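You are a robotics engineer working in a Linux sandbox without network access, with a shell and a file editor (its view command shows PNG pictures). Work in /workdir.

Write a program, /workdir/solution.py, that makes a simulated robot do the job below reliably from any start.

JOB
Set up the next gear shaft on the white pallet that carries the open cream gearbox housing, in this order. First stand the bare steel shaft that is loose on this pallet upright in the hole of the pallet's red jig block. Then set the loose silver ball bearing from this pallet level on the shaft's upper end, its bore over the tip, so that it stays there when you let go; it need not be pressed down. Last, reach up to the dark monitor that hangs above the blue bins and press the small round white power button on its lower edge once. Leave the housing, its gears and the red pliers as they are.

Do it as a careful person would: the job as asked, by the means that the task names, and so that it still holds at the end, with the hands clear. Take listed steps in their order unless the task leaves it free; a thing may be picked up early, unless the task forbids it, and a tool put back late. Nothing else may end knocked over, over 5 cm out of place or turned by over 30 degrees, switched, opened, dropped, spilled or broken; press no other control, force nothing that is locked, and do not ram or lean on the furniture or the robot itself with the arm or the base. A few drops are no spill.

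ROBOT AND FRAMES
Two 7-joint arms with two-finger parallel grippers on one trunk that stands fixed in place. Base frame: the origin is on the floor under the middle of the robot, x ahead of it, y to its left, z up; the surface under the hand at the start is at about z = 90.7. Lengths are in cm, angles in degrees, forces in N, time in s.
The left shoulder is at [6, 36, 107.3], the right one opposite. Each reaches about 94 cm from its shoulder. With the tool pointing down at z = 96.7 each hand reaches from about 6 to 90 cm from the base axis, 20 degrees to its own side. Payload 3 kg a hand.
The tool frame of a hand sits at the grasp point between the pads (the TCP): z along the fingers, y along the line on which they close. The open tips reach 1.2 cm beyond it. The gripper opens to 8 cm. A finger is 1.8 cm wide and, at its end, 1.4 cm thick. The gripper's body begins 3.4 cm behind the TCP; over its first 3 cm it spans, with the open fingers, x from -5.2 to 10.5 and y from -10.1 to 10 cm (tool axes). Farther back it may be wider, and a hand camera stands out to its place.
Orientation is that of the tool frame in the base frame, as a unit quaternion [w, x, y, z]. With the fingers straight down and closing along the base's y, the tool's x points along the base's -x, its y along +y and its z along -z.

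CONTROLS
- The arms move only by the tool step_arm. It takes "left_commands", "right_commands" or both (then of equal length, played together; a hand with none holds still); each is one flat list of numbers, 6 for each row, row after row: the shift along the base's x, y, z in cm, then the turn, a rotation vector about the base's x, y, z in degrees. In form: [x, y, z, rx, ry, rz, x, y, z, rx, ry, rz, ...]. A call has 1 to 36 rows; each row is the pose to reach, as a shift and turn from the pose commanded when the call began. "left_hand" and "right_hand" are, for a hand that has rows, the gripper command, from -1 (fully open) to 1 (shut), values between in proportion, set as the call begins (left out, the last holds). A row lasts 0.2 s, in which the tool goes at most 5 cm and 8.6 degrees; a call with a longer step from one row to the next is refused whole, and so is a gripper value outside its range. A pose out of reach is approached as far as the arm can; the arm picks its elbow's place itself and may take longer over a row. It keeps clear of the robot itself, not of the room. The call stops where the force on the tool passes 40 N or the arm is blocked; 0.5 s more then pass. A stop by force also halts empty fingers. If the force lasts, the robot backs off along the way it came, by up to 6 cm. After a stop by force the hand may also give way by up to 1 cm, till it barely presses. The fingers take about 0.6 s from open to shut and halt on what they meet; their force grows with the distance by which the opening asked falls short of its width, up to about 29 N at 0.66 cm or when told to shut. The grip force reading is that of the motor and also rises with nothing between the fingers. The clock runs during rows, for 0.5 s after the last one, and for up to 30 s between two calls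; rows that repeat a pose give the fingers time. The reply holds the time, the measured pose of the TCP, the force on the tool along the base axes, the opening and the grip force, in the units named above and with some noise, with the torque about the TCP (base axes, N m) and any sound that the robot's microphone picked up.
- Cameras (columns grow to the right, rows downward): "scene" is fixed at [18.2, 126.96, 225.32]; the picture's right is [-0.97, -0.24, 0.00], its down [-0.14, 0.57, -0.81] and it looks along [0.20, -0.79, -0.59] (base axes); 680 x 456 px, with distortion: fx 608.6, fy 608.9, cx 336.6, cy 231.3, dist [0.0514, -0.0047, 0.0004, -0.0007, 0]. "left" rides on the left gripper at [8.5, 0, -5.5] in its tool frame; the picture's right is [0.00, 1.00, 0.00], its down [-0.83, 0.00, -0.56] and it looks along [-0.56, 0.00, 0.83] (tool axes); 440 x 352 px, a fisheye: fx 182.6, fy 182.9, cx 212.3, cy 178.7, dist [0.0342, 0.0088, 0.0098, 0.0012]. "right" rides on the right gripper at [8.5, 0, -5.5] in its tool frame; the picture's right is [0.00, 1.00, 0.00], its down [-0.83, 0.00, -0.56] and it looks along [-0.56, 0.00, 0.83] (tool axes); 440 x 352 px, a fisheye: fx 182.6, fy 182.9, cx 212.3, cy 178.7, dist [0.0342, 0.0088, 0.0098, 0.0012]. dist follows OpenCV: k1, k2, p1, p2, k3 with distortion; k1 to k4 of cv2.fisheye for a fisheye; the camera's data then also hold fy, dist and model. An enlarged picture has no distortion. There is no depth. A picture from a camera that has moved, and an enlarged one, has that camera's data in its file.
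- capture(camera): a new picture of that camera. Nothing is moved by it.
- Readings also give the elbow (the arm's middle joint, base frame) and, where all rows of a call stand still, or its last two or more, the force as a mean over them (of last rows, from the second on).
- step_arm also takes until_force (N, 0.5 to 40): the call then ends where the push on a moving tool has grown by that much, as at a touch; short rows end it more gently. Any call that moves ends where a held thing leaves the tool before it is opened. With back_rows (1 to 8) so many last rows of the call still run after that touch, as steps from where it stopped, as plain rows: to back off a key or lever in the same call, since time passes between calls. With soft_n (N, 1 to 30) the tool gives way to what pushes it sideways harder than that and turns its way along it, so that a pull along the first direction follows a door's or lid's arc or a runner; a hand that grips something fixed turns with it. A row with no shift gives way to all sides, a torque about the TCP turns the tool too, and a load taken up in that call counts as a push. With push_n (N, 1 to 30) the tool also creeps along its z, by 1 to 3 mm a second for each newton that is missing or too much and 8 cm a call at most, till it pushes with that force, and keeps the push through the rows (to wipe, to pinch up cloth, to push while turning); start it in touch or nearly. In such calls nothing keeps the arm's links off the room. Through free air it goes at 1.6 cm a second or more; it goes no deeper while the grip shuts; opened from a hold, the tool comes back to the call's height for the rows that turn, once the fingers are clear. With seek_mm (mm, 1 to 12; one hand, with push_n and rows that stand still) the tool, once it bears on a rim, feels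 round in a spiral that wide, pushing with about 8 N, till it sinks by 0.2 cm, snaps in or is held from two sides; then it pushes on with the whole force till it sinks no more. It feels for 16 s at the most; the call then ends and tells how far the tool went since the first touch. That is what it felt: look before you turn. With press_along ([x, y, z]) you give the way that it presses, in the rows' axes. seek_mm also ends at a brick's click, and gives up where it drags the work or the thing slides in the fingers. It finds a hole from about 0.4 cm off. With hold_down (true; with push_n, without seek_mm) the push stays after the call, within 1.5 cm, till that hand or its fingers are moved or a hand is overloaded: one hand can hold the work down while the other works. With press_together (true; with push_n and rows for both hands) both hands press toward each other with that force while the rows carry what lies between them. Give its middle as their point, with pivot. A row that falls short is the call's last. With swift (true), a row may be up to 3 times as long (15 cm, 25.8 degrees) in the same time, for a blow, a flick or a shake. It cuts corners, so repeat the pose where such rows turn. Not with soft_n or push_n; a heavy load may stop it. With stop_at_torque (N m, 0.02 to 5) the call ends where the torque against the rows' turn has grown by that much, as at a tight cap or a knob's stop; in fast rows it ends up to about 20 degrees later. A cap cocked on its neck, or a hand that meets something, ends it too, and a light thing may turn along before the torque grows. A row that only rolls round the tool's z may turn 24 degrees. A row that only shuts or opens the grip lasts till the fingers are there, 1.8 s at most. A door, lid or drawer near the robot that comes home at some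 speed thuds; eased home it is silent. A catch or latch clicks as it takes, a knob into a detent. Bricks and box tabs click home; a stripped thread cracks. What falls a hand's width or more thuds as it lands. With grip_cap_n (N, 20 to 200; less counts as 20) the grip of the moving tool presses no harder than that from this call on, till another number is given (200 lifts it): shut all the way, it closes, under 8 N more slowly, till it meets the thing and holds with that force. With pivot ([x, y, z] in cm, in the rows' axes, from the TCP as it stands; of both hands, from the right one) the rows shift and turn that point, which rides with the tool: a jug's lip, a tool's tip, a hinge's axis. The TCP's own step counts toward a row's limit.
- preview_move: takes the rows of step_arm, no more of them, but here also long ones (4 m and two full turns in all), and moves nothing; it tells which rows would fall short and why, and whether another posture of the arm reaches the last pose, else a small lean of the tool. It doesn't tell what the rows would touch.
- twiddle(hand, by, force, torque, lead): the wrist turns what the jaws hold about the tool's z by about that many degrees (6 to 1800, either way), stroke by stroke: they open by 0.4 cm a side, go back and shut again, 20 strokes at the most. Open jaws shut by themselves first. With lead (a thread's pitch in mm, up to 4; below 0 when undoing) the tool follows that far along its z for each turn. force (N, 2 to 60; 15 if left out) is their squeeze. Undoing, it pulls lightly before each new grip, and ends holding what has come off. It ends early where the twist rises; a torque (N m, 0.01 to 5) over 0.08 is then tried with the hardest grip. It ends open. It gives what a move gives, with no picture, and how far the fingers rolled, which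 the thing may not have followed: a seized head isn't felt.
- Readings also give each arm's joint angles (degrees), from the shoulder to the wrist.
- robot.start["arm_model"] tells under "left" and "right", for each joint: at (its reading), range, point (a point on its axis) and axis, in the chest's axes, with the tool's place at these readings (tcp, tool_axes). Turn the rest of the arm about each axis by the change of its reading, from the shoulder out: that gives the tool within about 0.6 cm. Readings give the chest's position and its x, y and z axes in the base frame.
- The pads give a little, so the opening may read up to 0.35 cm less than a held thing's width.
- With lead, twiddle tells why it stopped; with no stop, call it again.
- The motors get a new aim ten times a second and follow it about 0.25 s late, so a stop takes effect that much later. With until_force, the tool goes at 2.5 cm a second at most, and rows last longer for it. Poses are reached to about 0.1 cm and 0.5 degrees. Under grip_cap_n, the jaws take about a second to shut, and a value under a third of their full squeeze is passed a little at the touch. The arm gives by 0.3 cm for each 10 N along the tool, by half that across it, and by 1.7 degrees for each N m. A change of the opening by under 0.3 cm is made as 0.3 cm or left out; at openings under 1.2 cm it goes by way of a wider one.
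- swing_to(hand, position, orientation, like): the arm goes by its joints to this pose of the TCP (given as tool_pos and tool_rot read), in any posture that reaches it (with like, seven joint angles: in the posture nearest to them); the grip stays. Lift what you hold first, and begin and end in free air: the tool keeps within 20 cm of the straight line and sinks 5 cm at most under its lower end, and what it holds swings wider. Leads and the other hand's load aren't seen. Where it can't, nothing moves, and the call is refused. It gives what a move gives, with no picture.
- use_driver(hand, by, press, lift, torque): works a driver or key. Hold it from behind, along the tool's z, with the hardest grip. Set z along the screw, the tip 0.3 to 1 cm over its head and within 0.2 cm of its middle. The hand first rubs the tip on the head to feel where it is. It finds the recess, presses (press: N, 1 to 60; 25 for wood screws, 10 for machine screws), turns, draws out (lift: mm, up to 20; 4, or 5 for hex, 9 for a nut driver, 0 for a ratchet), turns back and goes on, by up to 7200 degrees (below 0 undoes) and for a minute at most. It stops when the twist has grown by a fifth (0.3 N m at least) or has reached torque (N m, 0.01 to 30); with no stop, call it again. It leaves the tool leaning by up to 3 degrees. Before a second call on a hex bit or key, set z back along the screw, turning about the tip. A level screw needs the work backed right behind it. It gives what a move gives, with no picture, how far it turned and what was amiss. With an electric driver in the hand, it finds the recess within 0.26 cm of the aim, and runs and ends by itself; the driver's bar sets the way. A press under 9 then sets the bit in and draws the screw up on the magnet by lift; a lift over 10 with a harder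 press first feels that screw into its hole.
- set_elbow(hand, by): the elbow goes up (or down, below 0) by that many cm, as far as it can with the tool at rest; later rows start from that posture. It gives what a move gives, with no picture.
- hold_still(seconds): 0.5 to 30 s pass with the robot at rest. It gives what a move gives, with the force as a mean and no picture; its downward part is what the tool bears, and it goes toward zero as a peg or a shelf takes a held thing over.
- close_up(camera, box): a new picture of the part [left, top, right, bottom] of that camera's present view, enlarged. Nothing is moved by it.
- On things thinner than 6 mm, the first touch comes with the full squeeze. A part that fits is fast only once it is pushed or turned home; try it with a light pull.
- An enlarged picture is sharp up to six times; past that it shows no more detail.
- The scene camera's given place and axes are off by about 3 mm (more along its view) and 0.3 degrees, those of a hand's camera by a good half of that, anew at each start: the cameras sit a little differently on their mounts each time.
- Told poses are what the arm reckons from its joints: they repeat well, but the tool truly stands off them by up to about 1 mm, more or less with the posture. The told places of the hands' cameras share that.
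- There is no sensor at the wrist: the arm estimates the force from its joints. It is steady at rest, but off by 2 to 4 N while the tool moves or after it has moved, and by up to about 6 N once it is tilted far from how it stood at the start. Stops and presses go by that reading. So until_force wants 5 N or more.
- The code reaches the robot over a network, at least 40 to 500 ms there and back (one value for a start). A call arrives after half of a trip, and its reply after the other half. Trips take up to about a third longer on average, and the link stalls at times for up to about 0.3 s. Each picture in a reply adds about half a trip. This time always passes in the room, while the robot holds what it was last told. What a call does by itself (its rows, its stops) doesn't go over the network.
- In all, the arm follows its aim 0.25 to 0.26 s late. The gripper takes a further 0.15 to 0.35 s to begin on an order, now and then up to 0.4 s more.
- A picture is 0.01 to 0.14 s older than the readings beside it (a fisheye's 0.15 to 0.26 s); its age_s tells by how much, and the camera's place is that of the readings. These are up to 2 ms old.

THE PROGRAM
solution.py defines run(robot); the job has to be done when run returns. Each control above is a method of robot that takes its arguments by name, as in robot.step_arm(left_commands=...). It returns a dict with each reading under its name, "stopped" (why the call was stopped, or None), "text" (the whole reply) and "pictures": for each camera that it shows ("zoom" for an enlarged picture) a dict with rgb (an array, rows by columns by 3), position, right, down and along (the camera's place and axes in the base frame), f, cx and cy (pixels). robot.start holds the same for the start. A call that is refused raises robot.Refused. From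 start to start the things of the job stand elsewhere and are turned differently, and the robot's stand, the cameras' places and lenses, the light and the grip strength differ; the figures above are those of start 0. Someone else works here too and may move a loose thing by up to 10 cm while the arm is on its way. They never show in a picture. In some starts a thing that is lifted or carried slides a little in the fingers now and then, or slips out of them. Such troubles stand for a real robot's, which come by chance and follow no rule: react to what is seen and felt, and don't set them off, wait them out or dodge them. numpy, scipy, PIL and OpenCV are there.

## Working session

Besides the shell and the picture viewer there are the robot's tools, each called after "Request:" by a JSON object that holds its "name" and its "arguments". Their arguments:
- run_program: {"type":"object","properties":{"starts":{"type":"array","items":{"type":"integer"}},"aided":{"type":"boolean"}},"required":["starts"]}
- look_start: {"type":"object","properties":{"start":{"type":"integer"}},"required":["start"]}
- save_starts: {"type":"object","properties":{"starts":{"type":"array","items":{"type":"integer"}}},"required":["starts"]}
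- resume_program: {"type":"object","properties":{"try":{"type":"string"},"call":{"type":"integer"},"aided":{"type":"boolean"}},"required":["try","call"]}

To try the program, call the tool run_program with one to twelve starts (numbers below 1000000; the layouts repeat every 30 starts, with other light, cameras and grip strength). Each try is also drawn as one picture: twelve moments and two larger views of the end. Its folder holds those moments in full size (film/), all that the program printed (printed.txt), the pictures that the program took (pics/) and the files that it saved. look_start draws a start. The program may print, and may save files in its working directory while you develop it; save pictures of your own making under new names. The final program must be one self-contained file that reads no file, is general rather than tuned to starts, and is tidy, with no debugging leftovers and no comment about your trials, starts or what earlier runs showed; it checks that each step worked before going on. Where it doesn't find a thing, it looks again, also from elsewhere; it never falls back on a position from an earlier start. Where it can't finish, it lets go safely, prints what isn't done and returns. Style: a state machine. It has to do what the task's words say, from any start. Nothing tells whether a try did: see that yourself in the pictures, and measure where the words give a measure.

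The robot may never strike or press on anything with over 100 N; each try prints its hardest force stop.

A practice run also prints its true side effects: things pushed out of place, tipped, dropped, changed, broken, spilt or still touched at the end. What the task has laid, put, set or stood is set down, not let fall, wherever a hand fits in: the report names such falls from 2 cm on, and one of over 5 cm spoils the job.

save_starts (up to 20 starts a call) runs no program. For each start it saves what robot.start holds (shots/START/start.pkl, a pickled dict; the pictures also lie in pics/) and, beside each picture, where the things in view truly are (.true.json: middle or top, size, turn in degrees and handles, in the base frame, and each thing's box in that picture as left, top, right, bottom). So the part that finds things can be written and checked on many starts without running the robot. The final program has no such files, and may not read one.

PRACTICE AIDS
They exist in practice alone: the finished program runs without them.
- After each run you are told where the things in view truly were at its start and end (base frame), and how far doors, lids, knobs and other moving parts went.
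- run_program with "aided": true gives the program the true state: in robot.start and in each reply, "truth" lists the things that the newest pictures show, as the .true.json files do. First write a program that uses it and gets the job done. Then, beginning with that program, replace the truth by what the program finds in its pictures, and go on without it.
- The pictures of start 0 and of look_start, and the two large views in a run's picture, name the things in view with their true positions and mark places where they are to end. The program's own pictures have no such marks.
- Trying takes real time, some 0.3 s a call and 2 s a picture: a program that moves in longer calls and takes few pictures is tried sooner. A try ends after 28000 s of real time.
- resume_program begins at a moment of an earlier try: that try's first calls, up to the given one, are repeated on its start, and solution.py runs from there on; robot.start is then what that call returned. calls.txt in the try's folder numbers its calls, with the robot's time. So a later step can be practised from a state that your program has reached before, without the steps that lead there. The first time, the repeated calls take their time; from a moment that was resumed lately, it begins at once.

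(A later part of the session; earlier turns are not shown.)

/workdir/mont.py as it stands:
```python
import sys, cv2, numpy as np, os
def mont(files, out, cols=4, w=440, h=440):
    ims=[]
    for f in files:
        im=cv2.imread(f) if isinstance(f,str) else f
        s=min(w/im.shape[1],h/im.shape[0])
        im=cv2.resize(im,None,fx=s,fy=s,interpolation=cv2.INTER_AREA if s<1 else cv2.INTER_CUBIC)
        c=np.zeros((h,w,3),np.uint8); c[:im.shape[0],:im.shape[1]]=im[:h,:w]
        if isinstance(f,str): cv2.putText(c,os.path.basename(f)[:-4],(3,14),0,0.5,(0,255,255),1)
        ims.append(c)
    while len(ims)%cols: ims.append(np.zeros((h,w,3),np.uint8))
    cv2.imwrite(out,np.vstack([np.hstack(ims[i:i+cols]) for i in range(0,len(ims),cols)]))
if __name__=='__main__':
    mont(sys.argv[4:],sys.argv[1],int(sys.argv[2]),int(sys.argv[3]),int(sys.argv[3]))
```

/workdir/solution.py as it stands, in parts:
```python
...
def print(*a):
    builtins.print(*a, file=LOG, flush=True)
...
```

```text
truly, at the end (base frame, cm): steel shaft middle [57.2, -1.1, 98.2], turned 149.0 degrees; near jig's hole top [57.2, -1.1, 92.8], turned -180.0 degrees; ball bearing middle [63.7, 10.0, 92.7], turned -164.0 degrees; mouth of the shaft's upper journal top [57.2, -1.1, 102.7], turned 149.0 degrees; shaft jig middle [57.2, -1.1, 93.8], turned -180.0 degrees; workpiece pallet middle [47.3, -0.8, 90.7], turned 180.0 degrees; large gear assembly middle [39.5, -2.7, 99.8], turned 180.0 degrees; output shaft middle [39.4, -2.7, 99.8], turned to 0.0 degrees (shut 0.0, open 360.0); input shaft middle [39.9, -9.3, 99.8], turned to 0.0 degrees (shut 0.0, open 360.0); small gear assembly middle [39.5, -9.3, 99.8], turned 180.0 degrees; gearbox housing middle [39.5, -4.1, 95.9], turned 180.0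 degrees; pliers handle middle [46.9, 12.0, 92.6], turned to 30.0 degrees (shut 0.0, open 38.0); circlip pliers middle [45.7, 7.8, 92.6], turned -34.0 degrees; track roller middle [63.6, -16.4, 88.0], turned to -0.0 degrees (shut 0.0, open 360.0); track roller middle [63.6, 15.4, 88.0], turned to 0.0 degrees (shut 0.0, open 360.0); track roller middle [63.6, -21.0, 88.0], turned to 0.0 degrees (shut 0.0, open 360.0)
truly, parts that move: green acknowledge button slides from 0 (shut) to 3 (open) mm: -0 at the start, -0 to -0 on the way, -0 at the end; track roller turns from 0 (shut) to 360 (open) degrees: 0 at the start, 0 to 0 on the way, 0 at the end; track roller turns from 0 (shut) to 360 (open) degrees: 0 at the start, 0 to 0 on the way, 0 at the end; track roller turns from 0 (shut) to 360 (open) degrees: 0 at the start, 0 to 0 on the way, 0 at the end; track roller turns from 0 (shut) to 360 (open) degrees: 0 at the start, 0 to 0 on the way, 0 at the end; input shaft turns from 0 (shut) to 360 (open) degrees: -0 at the start, -0 to -0 on the way, 0 at the end; output shaft turns from 0 (shut) to 360 (open) degrees: 0 at the start, 0 to 0 on the way, 0 at the end; track roller turns from 0 (shut) to 360 (open) degrees: 0 at the start, 0 to 0 on the way, 0 at the end
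Traceback (most recent call last):
  File "solution.py", line 95, in run
    print('LOST'); x.move('left', hold=20); x.zoom('left', B(), 100); return
                                            ~~~~~~^^^^^^^^^^^^^^^^^^
  File "solution.py", line 40, in zoom
    z = s.robot.close_up(camera=hand, box=[int(u-half), int(w-half), int(u+half), int(w+half)])
Refused: -53 is not a number from 0 to 352

start 5: the program ran to its end; ended at 61 s after 30 calls; force stops 0; side effects: none; picture: runs/006_start5/film.png
truly, at the start (base frame, cm): steel shaft middle [57.6, -10.7, 97.4], turned -18.0 degrees; near jig's hole top [64.7, 1.7, 92.8], turned 1.0 degrees; ball bearing middle [64.0, 14.4, 92.7], turned 177.0 degrees; mouth of the shaft's upper journal top [57.6, -10.7, 101.9], turned -18.0 degrees; oil bottle middle [88.2, -27.2, 126.3], turned -180.0 degrees; thumb screw middle [66.5, 59.3, 100.8], turned 180.0 degrees; 4 mm hex driver bit middle [89.4, 19.7, 108.2], turned -180.0 degrees; input shaft middle [44.9, -9.3, 99.8], turned to -0.0 degrees (shut 0.0, open 360.0); small gear assembly middle [44.5, -9.3, 99.8], turned -180.0 degrees; 5 mm hex driver bit middle [89.4, 18.1, 108.2], turned -180.0 degrees; parts bin middle [99.4, -41.0, 129.4], turned -180.0 degrees; cross screwdriver middle [77.0, 43.0, 93.5], turned -172.0 degrees; track roller middle [68.6, -34.6, 88.0], turned to 0.0 degrees (shut 0.0, open 360.0); track roller middle [68.6, -39.2, 88.0], turned to 0.0 degrees (shut 0.0, open 360.0); track roller middle [68.6, -30.1, 88.0], turned to 0.0 degrees (shut 0.0, open 360.0); gearbox cover middle [66.5, 69.1, 102.9], turned 180.0 degrees
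truly, at the end (base frame, cm): steel shaft middle [64.8, 1.7, 98.2], turned -18.0 degrees; near jig's hole top [64.7, 1.7, 92.8], turned 1.0 degrees; ball bearing middle [64.8, 1.7, 103.4], turned 177.0 degrees; mouth of the shaft's upper journal top [64.8, 1.7, 102.7], turned -18.0 degrees; shaft jig middle [64.7, 1.7, 93.8], turned 1.0 degrees; large gear assembly middle [44.5, -2.7, 99.8], turned 180.0 degrees; output shaft middle [44.4, -2.7, 99.8], turned to 0.0 degrees (shut 0.0, open 360.0); workpiece pallet middle [52.3, -0.8, 90.7], turned 180.0 degrees; input shaft middle [44.9, -9.3, 99.8], turned to 0.0 degrees (shut 0.0, open 360.0); pliers handle middle [51.9, 12.0, 92.6], turned to 30.0 degrees (shut 0.0, open 38.0); small gear assembly middle [44.5, -9.3, 99.8], turned 180.0 degrees; gearbox housing middle [44.5, -4.1, 95.9], turned 180.0 degrees; circlip pliers middle [50.7, 7.8, 92.6], turned -34.0 degrees; track roller middle [68.6, 15.4, 88.0], turned to 0.0 degrees (shut 0.0, open 360.0); 5 mm hex driver bit middle [89.4, 18.1, 108.2], turned -180.0 degrees; 4 mm hex driver bit middle [89.4, 19.7, 108.2], turned -180.0 degrees
truly, parts that move: input shaft turns from 0 (shut) to 360 (open) degrees: -0 at the start, -0 to -0 on the way, 0 at the end; track roller turns from 0 (shut) to 360 (open) degrees: 0 at the start, 0 to 0 on the way, 0 at the end; track roller turns from 0 (shut) to 360 (open) degrees: 0 at the start, 0 to 0 on the way, 0 at the end; track roller turns from 0 (shut) to 360 (open) degrees: 0 at the start, 0 to 0 on the way, 0 at the end; output shaft turns from 0 (shut) to 360 (open) degrees: 0 at the start, 0 to 0 on the way, 0 at the end; track roller turns from 0 (shut) to 360 (open) degrees: 0 at the start, 0 to 0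 on the way, 0 at the end; track roller turns from 0 (shut) to 360 (open) degrees: 0 at the start, 0 to 0 on the way, 0 at the end; track roller turns from 0 (shut) to 360 (open) degrees: 0 at the start, 0 to 0 on the way, 0 at the end

start 6: the program crashed; ended at 54 s after 27 calls; force stops 0; side effects: none; picture: runs/006_start6/film.png
truly, at the start (base frame, cm): steel shaft middle [69.9, -13.5, 97.4], turned 97.0 degrees; near jig's hole top [61.5, -5.1, 92.8], turned 168.0 degrees; ball bearing middle [67.4, 4.7, 92.7], turned -97.0 degrees; mouth of the shaft's upper journal top [69.9, -13.5, 101.9], turned 97.0 degrees; oil bottle middle [88.2, -27.2, 126.3], turned -180.0 degrees; thumb screw middle [66.5, 59.3, 100.8], turned 180.0 degrees; input shaft middle [44.9, -9.3, 99.8], turned to -0.0 degrees (shut 0.0, open 360.0); small gear assembly middle [44.5, -9.3, 99.8], turned -180.0 degrees; 5 mm hex driver bit middle [89.4, 18.1, 108.2], turned -180.0 degrees; parts bin middle [99.4, -41.0, 129.4], turned -180.0 degrees; cross screwdriver middle [77.0, 43.0, 93.5], turned -172.0 degrees; track roller middle [68.6, -34.6, 88.0], turned to 0.0 degrees (shut 0.0, open 360.0); track roller middle [68.6, -39.2, 88.0], turned to 0.0 degrees (shut 0.0, open 360.0); track roller middle [68.6, -30.1, 88.0], turned to 0.0 degrees (shut 0.0, open 360.0); gearbox cover middle [66.5, 69.1, 102.9], turned 180.0 degrees; track roller middle [68.6, -43.7, 88.0], turned to 0.0 degrees (shut 0.0, open 360.0)
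truly, at the end (base frame, cm): steel shaft middle [61.5, -5.1, 98.2], turned 97.0 degrees; near jig's hole top [61.5, -5.1, 92.8], turned 168.0 degrees; ball bearing middle [66.7, 4.7, 92.7], turned -98.0 degrees; mouth of the shaft's upper journal top [61.5, -5.1, 102.7], turned 97.0 degrees; shaft jig middle [61.5, -5.1, 93.8], turned 168.0 degrees; large gear assembly middle [44.5, -2.7, 99.8], turned -180.0 degrees; input shaft middle [44.9, -9.3, 99.8], turned to 0.0 degrees (shut 0.0, open 360.0); workpiece pallet middle [52.3, -0.8, 90.7], turned -180.0 degrees; output shaft middle [44.4, -2.7, 99.8], turned to 0.0 degrees (shut 0.0, open 360.0); small gear assembly middle [44.5, -9.3, 99.8], turned -180.0 degrees; gearbox housing middle [44.5, -4.1, 95.9], turned -180.0 degrees; track roller middle [68.6, -16.4, 88.0], turned to -0.1 degrees (shut 0.0, open 360.0); circlip pliers middle [50.7, 7.8, 92.6], turned -33.0 degrees; pliers handle middle [51.9, 12.0, 92.6], turned to 30.0 degrees (shut 0.0, open 38.0); track roller middle [68.6, -21.0, 88.0], turned to 0.0 degrees (shut 0.0, open 360.0); track roller middle [68.6, 15.4, 88.0], turned to 0.0 degrees (shut 0.0, open 360.0)
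truly, parts that move: input shaft turns from 0 (shut) to 360 (open) degrees: -0 at the start, -0 to -0 on the way, 0 at the end; track roller turns from 0 (shut) to 360 (open) degrees: 0 at the start, 0 to 0 on the way, 0 at the end; track roller turns from 0 (shut) to 360 (open) degrees: 0 at the start, 0 to 0 on the way, 0 at the end; track roller turns from 0 (shut) to 360 (open) degrees: 0 at the start, 0 to 0 on the way, 0 at the end; track roller turns from 0 (shut) to 360 (open) degrees: 0 at the start, 0 to 0 on the way, 0 at the end; output shaft turns from 0 (shut) to 360 (open) degrees: 0 at the start, 0 to 0 on the way, 0 at the end; track roller turns from 0 (shut) to 360 (open) degrees: 0 at the start, 0 to 0 on the way, 0 at the end; track roller turns from 0 (shut) to 360 (open) degrees: 0 at the start, 0 to 0 on the way, 0 at the end
Traceback (most recent call last):
  File "solution.py", line 95, in run
    print('LOST'); x.move('left', hold=20); x.zoom('left', B(), 100); return
                                            ~~~~~~^^^^^^^^^^^^^^^^^^
  File "solution.py", line 40, in zoom
    z = s.robot.close_up(camera=hand, box=[int(u-half), int(w-half), int(u+half), int(w+half)])
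Refused: -43 is not a number from 0 to 352

start 7: the program ran to its end; ended at 59 s after 30 calls; force stops 0; side effects: none; picture: runs/006_start7/film.png
truly, at the start (base frame, cm): steel shaft middle [54.6, -0.8, 97.4], turned -155.0 degrees; near jig's hole top [64.5, -0.1, 92.8], turned 166.0 degrees; ball bearing middle [63.3, 14.0, 92.7], turned -143.0 degrees; mouth of the shaft's upper journal top [54.6, -0.8, 101.9], turned -155.0 degrees; oil bottle cap middle [88.2, -22.2, 130.2], turned -180.0 degrees; oil bottle middle [88.2, -22.2, 126.3], turned -180.0 degrees; 5 mm hex driver bit middle [89.4, 23.1, 108.2], turned -180.0 degrees; thumb screw middle [66.5, 64.3, 100.8], turned 180.0 degrees; pliers handle middle [51.9, 17.0, 92.6], turned to 30.0 degrees (shut 0.0, open 38.0); gearbox cover middle [46.4, -66.8, 102.9], turned -180.0 degrees; parts bin middle [99.4, -36.0, 129.4], turned -180.0 degrees; track roller middle [68.6, -34.2, 88.0], turned to 0.0 degrees (shut 0.0, open 360.0); track roller middle [68.6, -38.7, 88.0], turned to 0.0 degrees (shut 0.0, open 360.0); cross screwdriver middle [77.0, 48.0, 93.5], turned -172.0 degrees; track roller middle [68.6, -29.6, 88.0], turned to 0.0 degrees (shut 0.0, open 360.0); track roller middle [68.6, 29.5, 88.0], turned to 0.0 degrees (shut 0.0, open 360.0)
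truly, at the end (base frame, cm): steel shaft middle [64.6, 0.0, 98.2], turned -157.0 degrees; near jig's hole top [64.5, 0.0, 92.8], turned 166.0 degrees; ball bearing middle [64.6, 0.0, 103.4], turned -143.0 degrees; mouth of the shaft's upper journal top [64.6, 0.0, 102.7], turned -157.0 degrees; shaft jig middle [64.5, 0.0, 93.8], turned 166.0 degrees; input shaft middle [45.2, -4.2, 99.8], turned to 110.5 degrees (shut 0.0, open 360.0); large gear assembly middle [44.6, 2.4, 99.8], turned -179.0 degrees; small gear assembly middle [44.9, -4.2, 99.8], turned -179.0 degrees; output shaft middle [44.5, 2.4, 99.8], turned to -56.0 degrees (shut 0.0, open 360.0); workpiece pallet middle [52.3, 4.4, 90.7], turned -180.0 degrees; gearbox housing middle [44.6, 1.0, 95.9], turned -179.0 degrees; track roller middle [68.6, -11.4, 88.0], turned to 4.0 degrees (shut 0.0, open 360.0); pliers handle middle [51.9, 17.1, 92.6], turned to 30.0 degrees (shut 0.0, open 38.0); circlip pliers middle [50.7, 12.9, 92.6], turned -33.0 degrees; track roller middle [68.6, -16.0, 88.0], turned to 0.0 degrees (shut 0.0, open 360.0); track roller middle [68.6, 20.4, 88.0], turned to 0.0 degrees (shut 0.0, open 360.0)
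truly, parts that move: pliers handle turns from 0 (shut) to 38 (open) degrees: 30 at the start, 30 to 30 on the way, 30 at the end; track roller turns from 0 (shut) to 360 (open) degrees: 0 at the start, 0 to 0 on the way, 0 at the end; track roller turns from 0 (shut) to 360 (open) degrees: 0 at the start, 0 to 0 on the way, 0 at the end; track roller turns from 0 (shut) to 360 (open) degrees: 0 at the start, 0 to 0 on the way, 0 at the end; track roller turns from 0 (shut) to 360 (open) degrees: 0 at the start, 0 to 0 on the way, 0 at the end; input shaft turns from 0 (shut) to 360 (open) degrees: -0 at the start, -0.1 to 110.5 on the way, 110.5 at the end; track roller turns from 0 (shut) to 360 (open) degrees: 0 at the start, 0 to 0 on the way, 0 at the end; output shaft turns from 0 (shut) to 360 (open) degrees: 0 at the start, -56 to 0 on the way, -56 at the end

start 8: the program crashed; ended at 51 s after 27 calls; force stops 0; side effects: none; picture: runs/006_start8/film.png
truly, at the start (base frame, cm): steel shaft middle [64.8, -3.9, 97.4], turned 86.0 degrees; near jig's hole top [56.8, -1.4, 92.8], turned -175.0 degrees; ball bearing middle [60.5, 8.8, 92.7], turned -46.0 degrees; mouth of the shaft's upper journal top [64.8, -3.9, 101.9], turned 86.0 degrees; oil bottle middle [83.2, -22.2, 126.3], turned -180.0 degrees; parts bin middle [94.4, -36.0, 129.4], turned -180.0 degrees; thumb screw middle [61.5, 64.3, 100.8], turned 180.0 degrees; cross screwdriver middle [72.0, 48.0, 93.5], turned -172.0 degrees; parts bin middle [91.9, -11.5, 129.4], turned 180.0 degrees; track roller middle [63.6, -34.2, 88.0], turned to 0.0 degrees (shut 0.0, open 360.0); track roller middle [63.6, -38.7, 88.0], turned to 0.0 degrees (shut 0.0, open 360.0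); track roller middle [63.6, -29.6, 88.0], turned to 0.0 degrees (shut 0.0, open 360.0); track roller middle [63.6, 29.5, 88.0], turned to 0.0 degrees (shut 0.0, open 360.0); track roller middle [63.6, -43.3, 88.0], turned to 0.0 degrees (shut 0.0, open 360.0); pliers handle middle [46.9, 17.0, 92.6], turned to 30.0 degrees (shut 0.0, open 38.0); parts bin middle [94.4, -39.0, 108.9], turned -180.0 degrees
truly, at the end (base frame, cm): steel shaft middle [56.8, -1.5, 98.2], turned 86.0 degrees; near jig's hole top [56.8, -1.4, 92.8], turned -175.0 degrees; ball bearing middle [56.0, 15.7, 92.7], turned -45.0 degrees; mouth of the shaft's upper journal top [56.8, -1.5, 102.7], turned 86.0 degrees; shaft jig middle [56.8, -1.4, 93.8], turned -175.0 degrees; input shaft middle [39.9, -4.3, 99.8], turned to -0.0 degrees (shut 0.0, open 360.0); small gear assembly middle [39.5, -4.3, 99.8], turned -180.0 degrees; large gear assembly middle [39.5, 2.3, 99.8], turned -180.0 degrees; output shaft middle [39.4, 2.3, 99.8], turned to 0.0 degrees (shut 0.0, open 360.0); workpiece pallet middle [47.3, 4.3, 90.7], turned -180.0 degrees; gearbox housing middle [39.5, 1.0, 95.9], turned -180.0 degrees; track roller middle [63.6, -11.4, 88.0], turned to 0.3 degrees (shut 0.0, open 360.0); track roller middle [63.6, -16.0, 88.0], turned to 0.0 degrees (shut 0.0, open 360.0); circlip pliers middle [45.7, 12.8, 92.6], turned -33.0 degrees; pliers handle middle [46.9, 17.0, 92.6], turned to 30.0 degrees (shut 0.0, open 38.0); track roller middle [63.6, -20.5, 88.0], turned to 0.0 degrees (shut 0.0, open 360.0)
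truly, parts that move: track roller turns from 0 (shut) to 360 (open) degrees: 0 at the start, 0 to 0 on the way, 0 at the end; track roller turns from 0 (shut) to 360 (open) degrees: 0 at the start, 0 to 0 on the way, 0 at the end; track roller turns from 0 (shut) to 360 (open) degrees: 0 at the start, 0 to 0 on the way, 0 at the end; track roller turns from 0 (shut) to 360 (open) degrees: 0 at the start, 0 to 0 on the way, 0 at the end; track roller turns from 0 (shut) to 360 (open) degrees: 0 at the start, 0 to 0 on the way, 0 at the end; pliers handle turns from 0 (shut) to 38 (open) degrees: 30 at the start, 30 to 30 on the way, 30 at the end; input shaft turns from 0 (shut) to 360 (open) degrees: -0 at the start, -0 to -0 on the way, -0 at the end; track roller turns from 0 (shut) to 360 (open) degrees: 0 at the start, 0 to 0 on the way, 0 at the end
Traceback (most recent call last):
  File "solution.py", line 95, in run
    print('LOST'); x.move('left', hold=20); x.zoom('left', B(), 100); return
                                            ~~~~~~^^^^^^^^^^^^^^^^^^
  File "solution.py", line 40, in zoom
    z = s.robot.close_up(camera=hand, box=[int(u-half), int(w-half), int(u+half), int(w+half)])
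Refused: -116 is not a number from 0 to 352

start 9: the program ran to its end; ended at 53 s after 30 calls; force stops 0; side effects: none; picture: runs/006_start9/film.png
truly, at the start (base frame, cm): steel shaft middle [55.0, -13.6, 97.4], turned -5.0 degrees; near jig's hole top [60.2, -3.1, 92.8], turned 176.0 degrees; ball bearing middle [58.4, 7.6, 92.7], turned -100.0 degrees; mouth of the shaft's upper journal top [55.0, -13.6, 101.9], turned -5.0 degrees; thumb screw middle [61.5, 59.3, 100.8], turned 180.0 degrees; parts bin middle [94.4, -41.0, 129.4], turned -180.0 degrees; 4 mm hex driver bit middle [84.4, 19.7, 108.2], turned -180.0 degrees; 5 mm hex driver bit middle [84.4, 18.1, 108.2], turned -180.0 degrees; parts bin middle [91.9, -16.5, 129.4], turned 180.0 degrees; cross screwdriver middle [72.0, 43.0, 93.5], turned -172.0 degrees; track roller middle [63.6, -34.6, 88.0], turned to 0.0 degrees (shut 0.0, open 360.0); track roller middle [63.6, -39.2, 88.0], turned to 0.0 degrees (shut 0.0, open 360.0); track roller middle [63.6, -30.1, 88.0], turned to 0.0 degrees (shut 0.0, open 360.0); gearbox cover middle [61.5, 69.1, 102.9], turned 180.0 degrees; track roller middle [63.6, -43.7, 88.0], turned to 0.0 degrees (shut 0.0, open 360.0); press ram middle [97.5, 51.5, 121.4], slid to -0.0 (shut 0.0, open 6.1)
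truly, at the end (base frame, cm): steel shaft middle [60.2, -3.1, 98.2], turned -5.0 degrees; near jig's hole top [60.2, -3.1, 92.8], turned 176.0 degrees; ball bearing middle [60.2, -3.1, 103.4], turned -99.0 degrees; mouth of the shaft's upper journal top [60.2, -3.1, 102.7], turned -5.0 degrees; shaft jig middle [60.2, -3.1, 93.8], turned 176.0 degrees; large gear assembly middle [39.5, -2.7, 99.8], turned 180.0 degrees; output shaft middle [39.4, -2.7, 99.8], turned to 0.0 degrees (shut 0.0, open 360.0); input shaft middle [39.9, -9.3, 99.8], turned to -0.0 degrees (shut 0.0, open 360.0); small gear assembly middle [39.5, -9.3, 99.8], turned 180.0 degrees; workpiece pallet middle [47.3, -0.8, 90.7], turned 180.0 degrees; gearbox housing middle [39.5, -4.1, 95.9], turned 180.0 degrees; pliers handle middle [46.9, 12.0, 92.6], turned to 30.0 degrees (shut 0.0, open 38.0); track roller middle [63.6, -16.4, 88.0], turned to -0.3 degrees (shut 0.0, open 360.0); circlip pliers middle [45.7, 7.7, 92.6], turned -34.0 degrees; track roller middle [63.6, -21.0, 88.0], turned to 0.0 degrees (shut 0.0, open 360.0); track roller middle [63.6, 15.4, 88.0], turned to 0.0 degrees (shut 0.0, open 360.0)
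truly, parts that move: track roller turns from 0 (shut) to 360 (open) degrees: 0 at the start, 0 to 0 on the way, 0 at the end; track roller turns from 0 (shut) to 360 (open) degrees: 0 at the start, 0 to 0 on the way, 0 at the end; track roller turns from 0 (shut) to 360 (open) degrees: 0 at the start, 0 to 0 on the way, 0 at the end; track roller turns from 0 (shut) to 360 (open) degrees: 0 at the start, 0 to 0 on the way, 0 at the end; press ram slides from 0 (shut) to 61 (open) mm: -0 at the start, -0 to -0 on the way, -0 at the end; input shaft turns from 0 (shut) to 360 (open) degrees: -0 at the start, -0 to -0 on the way, -0 at the end; output shaft turns from 0 (shut) to 360 (open) degrees: 0 at the start, 0 to 0 on the way, 0 at the end; track roller turns from 0 (shut) to 360 (open) degrees: 0 at the start, 0 to 0 on the way, 0 at the end

start 10: the program crashed; ended at 55 s after 27 calls; force stops 0; side effects: none; picture: runs/006_start10/film.png
truly, at the start (base frame, cm): steel shaft middle [45.1, -15.4, 97.4], turned 119.0 degrees; near jig's hole top [56.7, -16.4, 92.8], turned -2.0 degrees; ball bearing middle [56.1, 4.6, 92.7], turned 121.0 degrees; mouth of the shaft's upper journal top [45.1, -15.4, 101.9], turned 119.0 degrees; monitor power button middle [72.0, -7.7, 146.6], slid to -0.0 (shut 0.0, open 0.2); oil bottle middle [78.2, -32.2, 126.3], turned -180.0 degrees; nut middle [84.7, -25.0, 124.7], turned 165.0 degrees; nut middle [84.8, -22.5, 124.7], turned 142.0 degrees; nut middle [84.8, -20.3, 124.7], turned 119.0 degrees; circlip middle [87.9, -44.2, 124.4], turned 170.0 degrees; nut middle [87.2, -25.1, 124.7], turned 73.0 degrees; nut middle [84.5, -18.2, 124.7], turned 96.0 degrees; nut middle [87.0, -22.7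, 124.7], turned 50.0 degrees; circlip middle [87.8, -48.2, 124.4], turned 100.0 degrees; parts bin middle [86.9, -21.5, 129.4], turned 180.0 degrees; nut middle [87.1, -20.3, 124.7], turned 27.0 degrees
truly, at the end (base frame, cm): steel shaft middle [56.7, -16.3, 98.2], turned 119.0 degrees; near jig's hole top [56.7, -16.4, 92.8], turned -2.0 degrees; ball bearing middle [47.8, 8.0, 92.7], turned 116.0 degrees; mouth of the shaft's upper journal top [56.7, -16.3, 102.7], turned 119.0 degrees; monitor power button middle [72.0, -7.7, 146.6], slid to -0.0 (shut 0.0, open 0.2); shaft jig middle [56.7, -16.4, 93.8], turned -2.0 degrees; track roller middle [58.6, -21.4, 88.0], turned to 0.3 degrees (shut 0.0, open 360.0); track roller middle [58.6, -26.0, 88.0], turned to 0.0 degrees (shut 0.0, open 360.0); input shaft middle [34.9, -14.3, 99.8], turned to -0.0 degrees (shut 0.0, open 360.0); track roller middle [58.6, -30.5, 88.0], turned to 0.0 degrees (shut 0.0, open 360.0); small gear assembly middle [34.5, -14.3, 99.8], turned -180.0 degrees; workpiece pallet middle [42.3, -5.7, 90.7], turned -180.0 degrees; large gear assembly middle [34.5, -7.7, 99.8], turned -180.0 degrees; output shaft middle [34.4, -7.7, 99.8], turned to 0.0 degrees (shut 0.0, open 360.0); gearbox housing middle [34.5, -9.0, 95.9], turned -180.0 degrees; track roller middle [58.6, -35.1, 88.0], turned to 0.0 degrees (shut 0.0, open 360.0)
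truly, parts that move: monitor power button slides from 0 (shut) to 2 (open) mm: -0 at the start, -0 to -0 on the way, -0 at the end; input shaft turns from 0 (shut) to 360 (open) degrees: -0 at the start, -0 to -0 on the way, -0 at the end; output shaft turns from 0 (shut) to 360 (open) degrees: 0 at the start, 0 to 0 on the way, 0 at the end; track roller turns from 0 (shut) to 360 (open) degrees: 0 at the start, 0 to 0 on the way, 0 at the end; track roller turns from 0 (shut) to 360 (open) degrees: -0 at the start, -0 to 0.3 on the way, 0.3 at the end; track roller turns from 0 (shut) to 360 (open) degrees: 0 at the start, 0 to 0 on the way, 0 at the end; track roller turns from 0 (shut) to 360 (open) degrees: 0 at the start, 0 to 0 on the way, 0 at the end; pliers handle turns from 0 (shut) to 38 (open) degrees: 30 at the start, 30 to 30 on the way, 30 at the end
Traceback (most recent call last):
  File "solution.py", line 95, in run
    print('LOST'); x.move('left', hold=20); x.zoom('left', B(), 100); return
                                            ~~~~~~^^^^^^^^^^^^^^^^^^
  File "solution.py", line 40, in zoom
    z = s.robot.close_up(camera=hand, box=[int(u-half), int(w-half), int(u+half), int(w+half)])
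Refused: -160 is not a number from 0 to 352

start 11: the program crashed; ended at 57 s after 27 calls; force stops 0; side effects: none; picture: runs/006_start11/film.png
truly, at the start (base frame, cm): steel shaft middle [55.7, -15.8, 97.4], turned 21.0 degrees; near jig's hole top [57.2, -1.1, 92.8], turned 180.0 degrees; ball bearing middle [61.5, 10.5, 92.7], turned -18.0 degrees; mouth of the shaft's upper journal top [55.7, -15.8, 101.9], turned 21.0 degrees; thumb screw middle [61.5, 59.3, 100.8], turned 180.0 degrees; parts bin middle [94.4, -41.0, 129.4], turned -180.0 degrees; 4 mm hex driver bit middle [84.4, 19.7, 108.2], turned -180.0 degrees; 5 mm hex driver bit middle [84.4, 18.1, 108.2], turned -180.0 degrees; parts bin middle [91.9, -16.5, 129.4], turned 180.0 degrees; cross screwdriver middle [72.0, 43.0, 93.5], turned -172.0 degrees; track roller middle [63.6, -34.6, 88.0], turned to 0.0 degrees (shut 0.0, open 360.0); track roller middle [63.6, -39.2, 88.0], turned to 0.0 degrees (shut 0.0, open 360.0); track roller middle [63.6, -30.1, 88.0], turned to 0.0 degrees (shut 0.0, open 360.0); gearbox cover middle [61.5, 69.1, 102.9], turned 180.0 degrees; track roller middle [63.6, -43.7, 88.0], turned to 0.0 degrees (shut 0.0, open 360.0); press ram middle [97.5, 51.5, 121.4], slid to -0.0 (shut 0.0, open 6.1)
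truly, at the end (base frame, cm): steel shaft middle [57.2, -1.2, 98.2], turned 22.0 degrees; near jig's hole top [57.2, -1.1, 92.8], turned -180.0 degrees; ball bearing middle [56.3, 12.6, 92.7], turned -21.0 degrees; mouth of the shaft's upper journal top [57.2, -1.2, 102.7], turned 22.0 degrees; shaft jig middle [57.2, -1.1, 93.8], turned -180.0 degrees; workpiece pallet middle [47.3, -0.8, 90.7], turned 180.0 degrees; large gear assembly middle [39.5, -2.7, 99.8], turned 180.0 degrees; output shaft middle [39.4, -2.7, 99.8], turned to -0.0 degrees (shut 0.0, open 360.0); input shaft middle [39.9, -9.3, 99.8], turned to 0.0 degrees (shut 0.0, open 360.0); small gear assembly middle [39.5, -9.3, 99.8], turned 180.0 degrees; gearbox housing middle [39.5, -4.1, 95.9], turned 180.0 degrees; pliers handle middle [46.9, 11.9, 92.6], turned to 30.0 degrees (shut 0.0, open 38.0); circlip pliers middle [45.7, 7.7, 92.6], turned -34.0 degrees; track roller middle [63.6, -16.4, 88.0], turned to -1.6 degrees (shut 0.0, open 360.0); track roller middle [63.6, 15.4, 88.0], turned to 0.0 degrees (shut 0.0, open 360.0); track roller middle [63.6, -21.0, 88.0], turned to 0.0 degrees (shut 0.0, open 360.0)
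truly, parts that move: track roller turns from 0 (shut) to 360 (open) degrees: 0 at the start, 0 to 0 on the way, 0 at the end; track roller turns from 0 (shut) to 360 (open) degrees: 0 at the start, 0 to 0 on the way, 0 at the end; track roller turns from 0 (shut) to 360 (open) degrees: 0 at the start, 0 to 0 on the way, 0 at the end; track roller turns from 0 (shut) to 360 (open) degrees: 0 at the start, 0 to 0 on the way, 0 at the end; press ram slides from 0 (shut) to 61 (open) mm: -0 at the start, -0 to -0 on the way, -0 at the end; input shaft turns from 0 (shut) to 360 (open) degrees: -0 at the start, -0 to -0 on the way, 0 at the end; output shaft turns from 0 (shut) to 360 (open) degrees: 0 at the start, 0 to 0 on the way, -0 at the end; track roller turns from 0 (shut) to 360 (open) degrees: 0 at the start, 0 to 0 on the way, 0 at the end
Traceback (most recent call last):
  File "solution.py", line 95, in run
    print('LOST'); x.move('left', hold=20); x.zoom('left', B(), 100); return
                                            ~~~~~~^^^^^^^^^^^^^^^^^^
  File "solution.py", line 40, in zoom
    z = s.robot.close_up(camera=hand, box=[int(u-half), int(w-half), int(u+half), int(w+half)])
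Refused: -85 is not a number from 0 to 352

start 12: the program crashed; ended at 50 s after 27 calls; force stops 0; side effects: none; picture: runs/006_start12/film.png
truly, at the start (base frame, cm): steel shaft middle [62.8, -16.6, 97.4], turned -129.0 degrees; near jig's hole top [60.3, -7.1, 92.8], turned -4.0 degrees; ball bearing middle [57.7, 3.5, 92.7], turned -61.0 degrees; mouth of the shaft's upper journal top [62.8, -16.6, 101.9], turned -129.0 degrees; thumb screw middle [61.5, 49.3, 100.8], turned 180.0 degrees; gearbox cover middle [61.5, 59.1, 102.9], turned 180.0 degrees; parts bin middle [91.9, -26.5, 129.4], turned 180.0 degrees; input shaft middle [39.9, -19.3, 99.8], turned to -0.0 degrees (shut 0.0, open 360.0); small gear assembly middle [39.5, -19.3, 99.8], turned -180.0 degrees; finished output shaft middle [61.4, 60.5, 99.8], turned to 0.0 degrees (shut 0.0, open 360.0); cross screwdriver middle [72.0, 33.0, 93.5], turned -172.0 degrees; parts bin middle [94.4, -51.0, 129.4], turned -180.0 degrees; parts bin middle [91.9, -15.0, 129.4], turned -180.0 degrees; press ram middle [97.5, 41.5, 121.4], slid to -0.0 (shut 0.0, open 6.1); gearbox housing middle [61.5, 59.1, 95.9], turned 180.0 degrees; large gear assembly middle [39.5, -12.7, 99.8], turned -180.0 degrees
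truly, at the end (base frame, cm): steel shaft middle [60.3, -7.3, 98.2], turned -128.0 degrees; near jig's hole top [60.3, -7.2, 92.8], turned -4.0 degrees; ball bearing middle [52.4, 2.3, 92.7], turned -61.0 degrees; mouth of the shaft's upper journal top [60.3, -7.2, 102.7], turned -128.0 degrees; shaft jig middle [60.3, -7.2, 93.8], turned -4.0 degrees; workpiece pallet middle [47.3, -10.9, 90.7], turned 180.0 degrees; pliers handle middle [46.9, 1.9, 92.6], turned to 30.0 degrees (shut 0.0, open 38.0); track roller middle [63.6, 5.4, 88.0], turned to 0.0 degrees (shut 0.0, open 360.0); circlip pliers middle [45.7, -2.4, 92.6], turned -34.0 degrees; large gear assembly middle [39.5, -12.8, 99.8], turned 180.0 degrees; output shaft middle [39.4, -12.8, 99.8], turned to -0.0 degrees (shut 0.0, open 360.0); gearbox housing middle [39.5, -14.2, 95.9], turned 180.0 degrees; input shaft middle [39.9, -19.4, 99.8], turned to -0.0 degrees (shut 0.0, open 360.0); small gear assembly middle [39.5, -19.4, 99.8], turned 180.0 degrees; track roller middle [63.6, 10.0, 88.0], turned to 0.0 degrees (shut 0.0, open 360.0); track roller middle [63.6, -26.4, 88.0], turned to -5.0 degrees (shut 0.0, open 360.0)
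truly, parts that move: input shaft turns from 0 (shut) to 360 (open) degrees: -0 at the start, -0 to -0 on the way, -0 at the end; finished output shaft turns from 0 (shut) to 360 (open) degrees: 0 at the start, 0 to 0 on the way, 0 at the end; press ram slides from 0 (shut) to 61 (open) mm: -0 at the start, -0 to -0 on the way, -0 at the end; output shaft turns from 0 (shut) to 360 (open) degrees: 0 at the start, 0 to 0 on the way, -0 at the end; track roller turns from 0 (shut) to 360 (open) degrees: 0 at the start, 0 to 0 on the way, 0 at the end; track roller turns from 0 (shut) to 360 (open) degrees: 0 at the start, 0 to 0 on the way, 0 at the end; track roller turns from 0 (shut) to 360 (open) degrees: 0 at the start, 0 to 0 on the way, 0 at the end; pliers handle turns from 0 (shut) to 38 (open) degrees: 30 at the start, 30 to 30 on the way, 30 at the end
Traceback (most recent call last):
  File "solution.py", line 95, in run
    print('LOST'); x.move('left', hold=20); x.zoom('left', B(), 100); return
                                            ~~~~~~^^^^^^^^^^^^^^^^^^
  File "solution.py", line 40, in zoom
    z = s.robot.close_up(camera=hand, box=[int(u-half), int(w-half), int(u+half), int(w+half)])
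Refused: -36 is not a number from 0 to 352
```

```bash
cd /workdir
for s in 4 6 8 10 11 12; do echo == $s; grep -A9 "^grip.*left" runs/006_start$s/log.txt | sed -e "s/('steel shaft', /S/; s/(\"near jig's hole\", /H/; s/('ball bearing', /B/; s/None \[\]//" | python3 -c "
import sys,re
for l in sys.stdin:
    l=re.sub(r'\] \[[-0-9., ]*\] F \[.*?\] M \[.*?\]',']',l); l=re.sub(r'\[([-0-9.]+, ){6}[-0-9.]+\]','',l); l=re.sub(r'TRUTH.*B\[','B[',l)
    print(l.rstrip()[:330])
"; done; for s in 1 2 3 5 7 9; do echo == $s;  grep TRUTH runs/006_start$s/log.txt | sed -e "s/('steel shaft', /S/; s/(\"near jig's hole\", .*bearing', / B/; s/TRUTH//" | sed -n '3,4p;7,8p' | tr -d '\n'; echo; done
```

```text
== 4
grip 43.2 left [63.71, 9.98, 94.76] open 0.0 20.1
lift 45.1 left [63.72, 10.0, 105.93] open 0.0 20.0
   B[63.7, 10.0, 92.7], 0, -164.0)]
carry 47.6 left [57.19, -1.12, 106.06] open 0.0 19.8
   B[63.7, 10.0, 92.7], 0, -164.0)]
LOST
 52.8 left [57.18, -1.12, 106.07] open 0.0 19.9
== 6
grip 43.8 left [67.34, 4.66, 94.66] open 0.0 17.6
lift 45.8 left [67.34, 4.69, 105.96] open 0.0 17.7
   B[66.7, 4.7, 92.7], 0, -98.0)]
carry 48.2 left [61.56, -5.06, 106.03] open 0.0 18.3
   B[66.7, 4.7, 92.7], 0, -98.0)]
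LOST
 53.5 left [61.56, -5.06, 106.02] open 0.0 17.8
== 8
grip 41.5 left [60.5, 8.79, 93.45] open 0.0 17.5
lift 43.6 left [60.45, 8.84, 105.93] open 0.0 17.0
   B[56.0, 15.7, 92.7], 0, -45.0)]
carry 45.8 left [56.86, -1.52, 106.06] open 0.0 17.3
   B[56.0, 15.7, 92.7], 0, -45.0)]
LOST
 50.9 left [56.87, -1.5, 106.07] open 0.0 16.9
== 10
grip 44.1 left [56.17, 4.59, 93.45] open 0.0 19.5
lift 46.2 left [56.16, 4.65, 106.04] open 0.0 19.8
   B[47.8, 8.0, 92.7], 0, 116.0)]
carry 49.7 left [56.7, -16.37, 105.89] open 0.0 19.1
   B[47.8, 8.0, 92.7], 0, 116.0)]
LOST
 54.9 left [56.71, -16.34, 105.9] open 0.0 19.6
== 11
grip 45.8 left [61.55, 10.43, 94.57] open 0.0 14.8
lift 47.8 left [61.5, 10.45, 106.01] open 0.0 14.9
   B[56.3, 12.6, 92.7], 0, -21.0)]
carry 50.6 left [57.19, -1.22, 106.0] open 0.0 14.9
   B[56.3, 12.6, 92.7], 0, -21.0)]
LOST
 56.0 left [57.2, -1.21, 106.01] open 0.0 15.0
== 12
grip 41.1 left [57.71, 3.49, 94.58] open 0.0 31.1
lift 42.9 left [57.69, 3.52, 106.0] open 0.0 31.1
   B[52.4, 2.3, 92.7], 0, -61.0)]
carry 45.1 left [60.37, -7.29, 105.97] open 0.0 30.9
   B[52.4, 2.3, 92.7], 0, -61.0)]
LOST
 50.1 left [60.38, -7.27, 105.98] open 0.0 31.4
== 1
    [S[62.0, -16.9, 103.4], 0, -148.0),  B[62.0, 7.9, 92.7], 0, -176.0)]    [S[60.8, -2.1, 103.4], 0, -148.0),  B[62.0, 7.9, 92.7], 0, -176.0)]    [S[60.8, -2.2, 98.2], 0, -149.0),  B[62.0, 8.0, 105.2], 0, -174.0)]    [S[60.8, -2.2, 98.2], 0, -149.0),  B[60.8, -2.1, 105.2], 0, -174.0)]
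== 2
    [S[49.7, -9.2, 103.4], 1, 145.0),  B[58.9, 7.5, 92.7], 0, -28.0)]    [S[57.8, -3.8, 103.4], 1, 145.0),  B[58.9, 7.5, 92.7], 0, -28.0)]    [S[57.8, -3.8, 98.2], 0, 145.0),  B[58.9, 7.5, 105.2], 0, -28.0)]    [S[57.8, -3.8, 98.2], 0, 145.0),  B[57.8, -3.7, 105.3], 0, -28.0)]
== 3
    [S[50.7, -13.1, 103.4], 0, -155.0),  B[59.6, 9.6, 92.7], 0, 139.0)]    [S[61.3, -6.0, 103.4], 0, -155.0),  B[59.6, 9.6, 92.7], 0, 139.0)]    [S[61.3, -6.1, 98.2], 0, -155.0),  B[59.6, 9.6, 105.3], 1, 139.0)]    [S[61.3, -6.1, 98.2], 0, -155.0),  B[61.3, -6.1, 105.4], 0, 139.0)]
== 5
    [S[57.6, -10.7, 103.5], 0, -17.0),  B[64.0, 14.4, 92.7], 0, 177.0)]    [S[64.6, 1.8, 103.5], 1, -18.0),  B[64.0, 14.4, 92.7], 0, 177.0)]    [S[64.8, 1.7, 98.2], 0, -18.0),  B[64.0, 14.4, 105.3], 0, 177.0)]    [S[64.8, 1.7, 98.2], 0, -18.0),  B[64.9, 1.7, 105.3], 0, 177.0)]
== 7
    [S[54.6, -0.8, 103.3], 0, -157.0),  B[63.3, 14.1, 92.7], 0, -143.0)]    [S[64.4, 0.1, 101.4], 0, -157.0),  B[63.3, 14.1, 92.7], 0, -143.0)]    [S[64.6, 0.0, 98.2], 0, -157.0),  B[63.3, 14.1, 105.2], 0, -143.0)]    [S[64.6, 0.0, 98.2], 0, -157.0),  B[64.6, 0.0, 105.1], 1, -143.0)]
== 9
    [S[55.0, -13.6, 103.3], 1, -5.0),  B[58.4, 7.6, 92.7], 0, -100.0)]    [S[60.2, -3.1, 103.3], 1, -5.0),  B[58.4, 7.6, 92.7], 0, -100.0)]    [S[60.2, -3.1, 98.2], 0, -5.0),  B[58.4, 7.6, 105.3], 0, -100.0)]    [S[60.2, -3.1, 98.2], 0, -5.0),  B[60.2, -3.0, 105.3], 1, -100.0)]
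```

```bash
cd /workdir; cat > short.py <<'EOF'
import sys,re
for l in sys.stdin:
    l=l.replace("('steel shaft', ","S").replace("(\"near jig's hole\", ","H").replace("('ball bearing', ","B").replace('None []','')
    l=re.sub(r' M \[.*?\]','',l); l=re.sub(r'\[([-0-9.]+, ){6}[-0-9.]+\]','',l); l=re.sub(r'\[([-0-9.]+, ){3}[-0-9.]+\]','',l)
    print(l.rstrip()[:int(sys.argv[1])])
EOF
for s in 4 6 8 11; do echo == $s; grep -B5 "^grip.*left" runs/006_start$s/log.txt | python3 short.py 170; done; echo; sed -n 5,14p runs/006_start7/log.txt | python3 short.py 200
python3 mont.py view/a.png 4 400 $(ls runs/006_start7/pics/*zoom.png | head -4) $(ls runs/006_start4/pics/*zoom.png | tail -3) $(ls runs/006_start6/pics/*zoom.png | tail -3|head -1)
```

```text
== 4
 29.7 right [50.04, -35.88, 124.9]  F [0.3, 0.2, -0.7] open 6.0 0.1
 32.9 left [63.7, 10.01, 110.06]  F [-0.6, 1.8, 0.4] open 8.0 0.0
   TRUTH [S[57.2, -1.1, 98.2], 0, 149.0), H[57.2, -1.1, 92.8], None, -180.0), B[63.7, 10.0, 92.7], 0, -164.0)]
 34.5 left [63.68, 10.02, 107.91]  F [-1.0, -0.4, 1.5] open 6.8 0.1
 41.0 left [63.75, 9.98, 94.78]  F [1.6, 2.1, 0.7] open 6.8 0.1  stopped in row 8 (left hand): the force on the tool changed by as much as was asked; the commanded pose n
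grip 43.2 left [63.71, 9.98, 94.76]  F [0.2, 1.3, -1.2] open 0.0 20.1
== 6
 29.3 right [50.04, -36.05, 124.97]  F [-0.2, 0.6, -1.9] open 5.97 0.0
 32.8 left [67.41, 4.71, 110.01]  F [0.5, 0.9, -0.9] open 8.01 0.0
   TRUTH [S[61.5, -5.1, 98.2], 0, 97.0), H[61.5, -5.1, 92.8], None, 168.0), B[67.4, 4.7, 92.7], 0, -97.0)]
 34.5 left [67.39, 4.72, 108.05]  F [-0.5, 1.1, 0.2] open 6.81 0.1
 41.1 left [67.48, 4.68, 94.69]  F [-1.5, 1.6, 2.0] open 6.78 0.2  stopped in row 8 (left hand): the force on the tool changed by as much as was asked; the commanded pose
grip 43.8 left [67.34, 4.66, 94.66]  F [-0.5, 1.0, 0.4] open 0.0 17.6
== 8
 27.7 right [49.94, -36.03, 125.05]  F [1.3, 1.1, 0.6] open 5.97 0.0
 30.9 left [60.43, 8.77, 110.03]  F [2.1, -1.1, -0.7] open 8.02 0.1
   TRUTH [S[56.8, -1.5, 98.2], 0, 86.0), H[56.8, -1.4, 92.8], None, -175.0), B[60.5, 8.8, 92.7], 0, -46.0)]
 32.4 left [60.55, 8.81, 108.01]  F [0.8, 0.5, -0.5] open 6.8 0.0
 39.1 left [60.51, 8.79, 93.45]  F [0.0, -2.9, 0.0] open 6.8 0.0
grip 41.5 left [60.5, 8.79, 93.45]  F [-0.1, -2.9, 0.1] open 0.0 17.5
== 11
 31.4 right [50.01, -36.05, 124.98]  F [1.9, 0.8, -2.1] open 5.97 0.0
 34.8 left [61.46, 10.46, 110.12]  F [-0.6, 0.9, -1.6] open 8.02 0.1
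   TRUTH [S[57.2, -1.1, 98.2], 0, 22.0), H[57.2, -1.1, 92.8], None, -180.0), B[61.5, 10.5, 92.7], 0, -18.0)]
 36.8 left [61.51, 10.6, 107.92]  F [0.1, 1.3, -0.8] open 6.8 0.1
 43.4 left [61.52, 10.46, 94.62]  F [-0.4, -0.1, -0.3] open 6.8 0.4  stopped in row 8 (left hand): the force on the tool changed by as much as was asked; the commanded po
grip 45.8 left [61.55, 10.43, 94.57]  F [-0.2, -0.1, -1.0] open 0.0 14.8

 7.6 right [54.54, -0.79, 106.09]  F [0.2, 1.9, -1.8] open 8.0 0.0
 10.6 right [54.71, -0.8, 101.74]  F [0.6, 0.0, 0.9] open 8.0 0.0  stopped in row 4 (right hand): the force on the tool changed by as much as was asked; the commanded pose now lies on the row's line, 
grip 13.5 right [54.66, -0.84, 101.79]  F [-0.8, -0.6, 1.5] open 1.92 22.6
lift 15.2 right [54.62, -0.82, 107.67]  F [-0.1, -0.9, -5.5] open 1.92 23.1
   TRUTH [S[54.6, -0.8, 103.3], 0, -157.0), H[64.5, 0.0, 92.8], None, 166.0), B[63.3, 14.1, 92.7], 0, -143.0)]
carry 17.9 right [64.5, 0.03, 105.79]  F [0.0, 1.4, -3.6] open 1.92 23.2
   TRUTH [S[64.4, 0.1, 101.4], 0, -157.0), H[64.5, 0.0, 92.8], None, 166.0), B[63.3, 14.1, 92.7], 0, -143.0)]
align 19.9 right [64.64, -0.12, 104.17]  F [0.6, 0.8, -2.8] open 1.92 23.3
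insert 22.5 right [64.61, -0.08, 102.58]  F [0.8, -0.8, -3.1] open 1.92 23.3  stopped in row 9 (right hand): the force on the tool changed by as much as was asked; the commanded pose now lies on the r
open 24.9 right [64.61, -0.08, 102.58]  F [0.7, -0.9, -0.7] open 5.98 0.1
```

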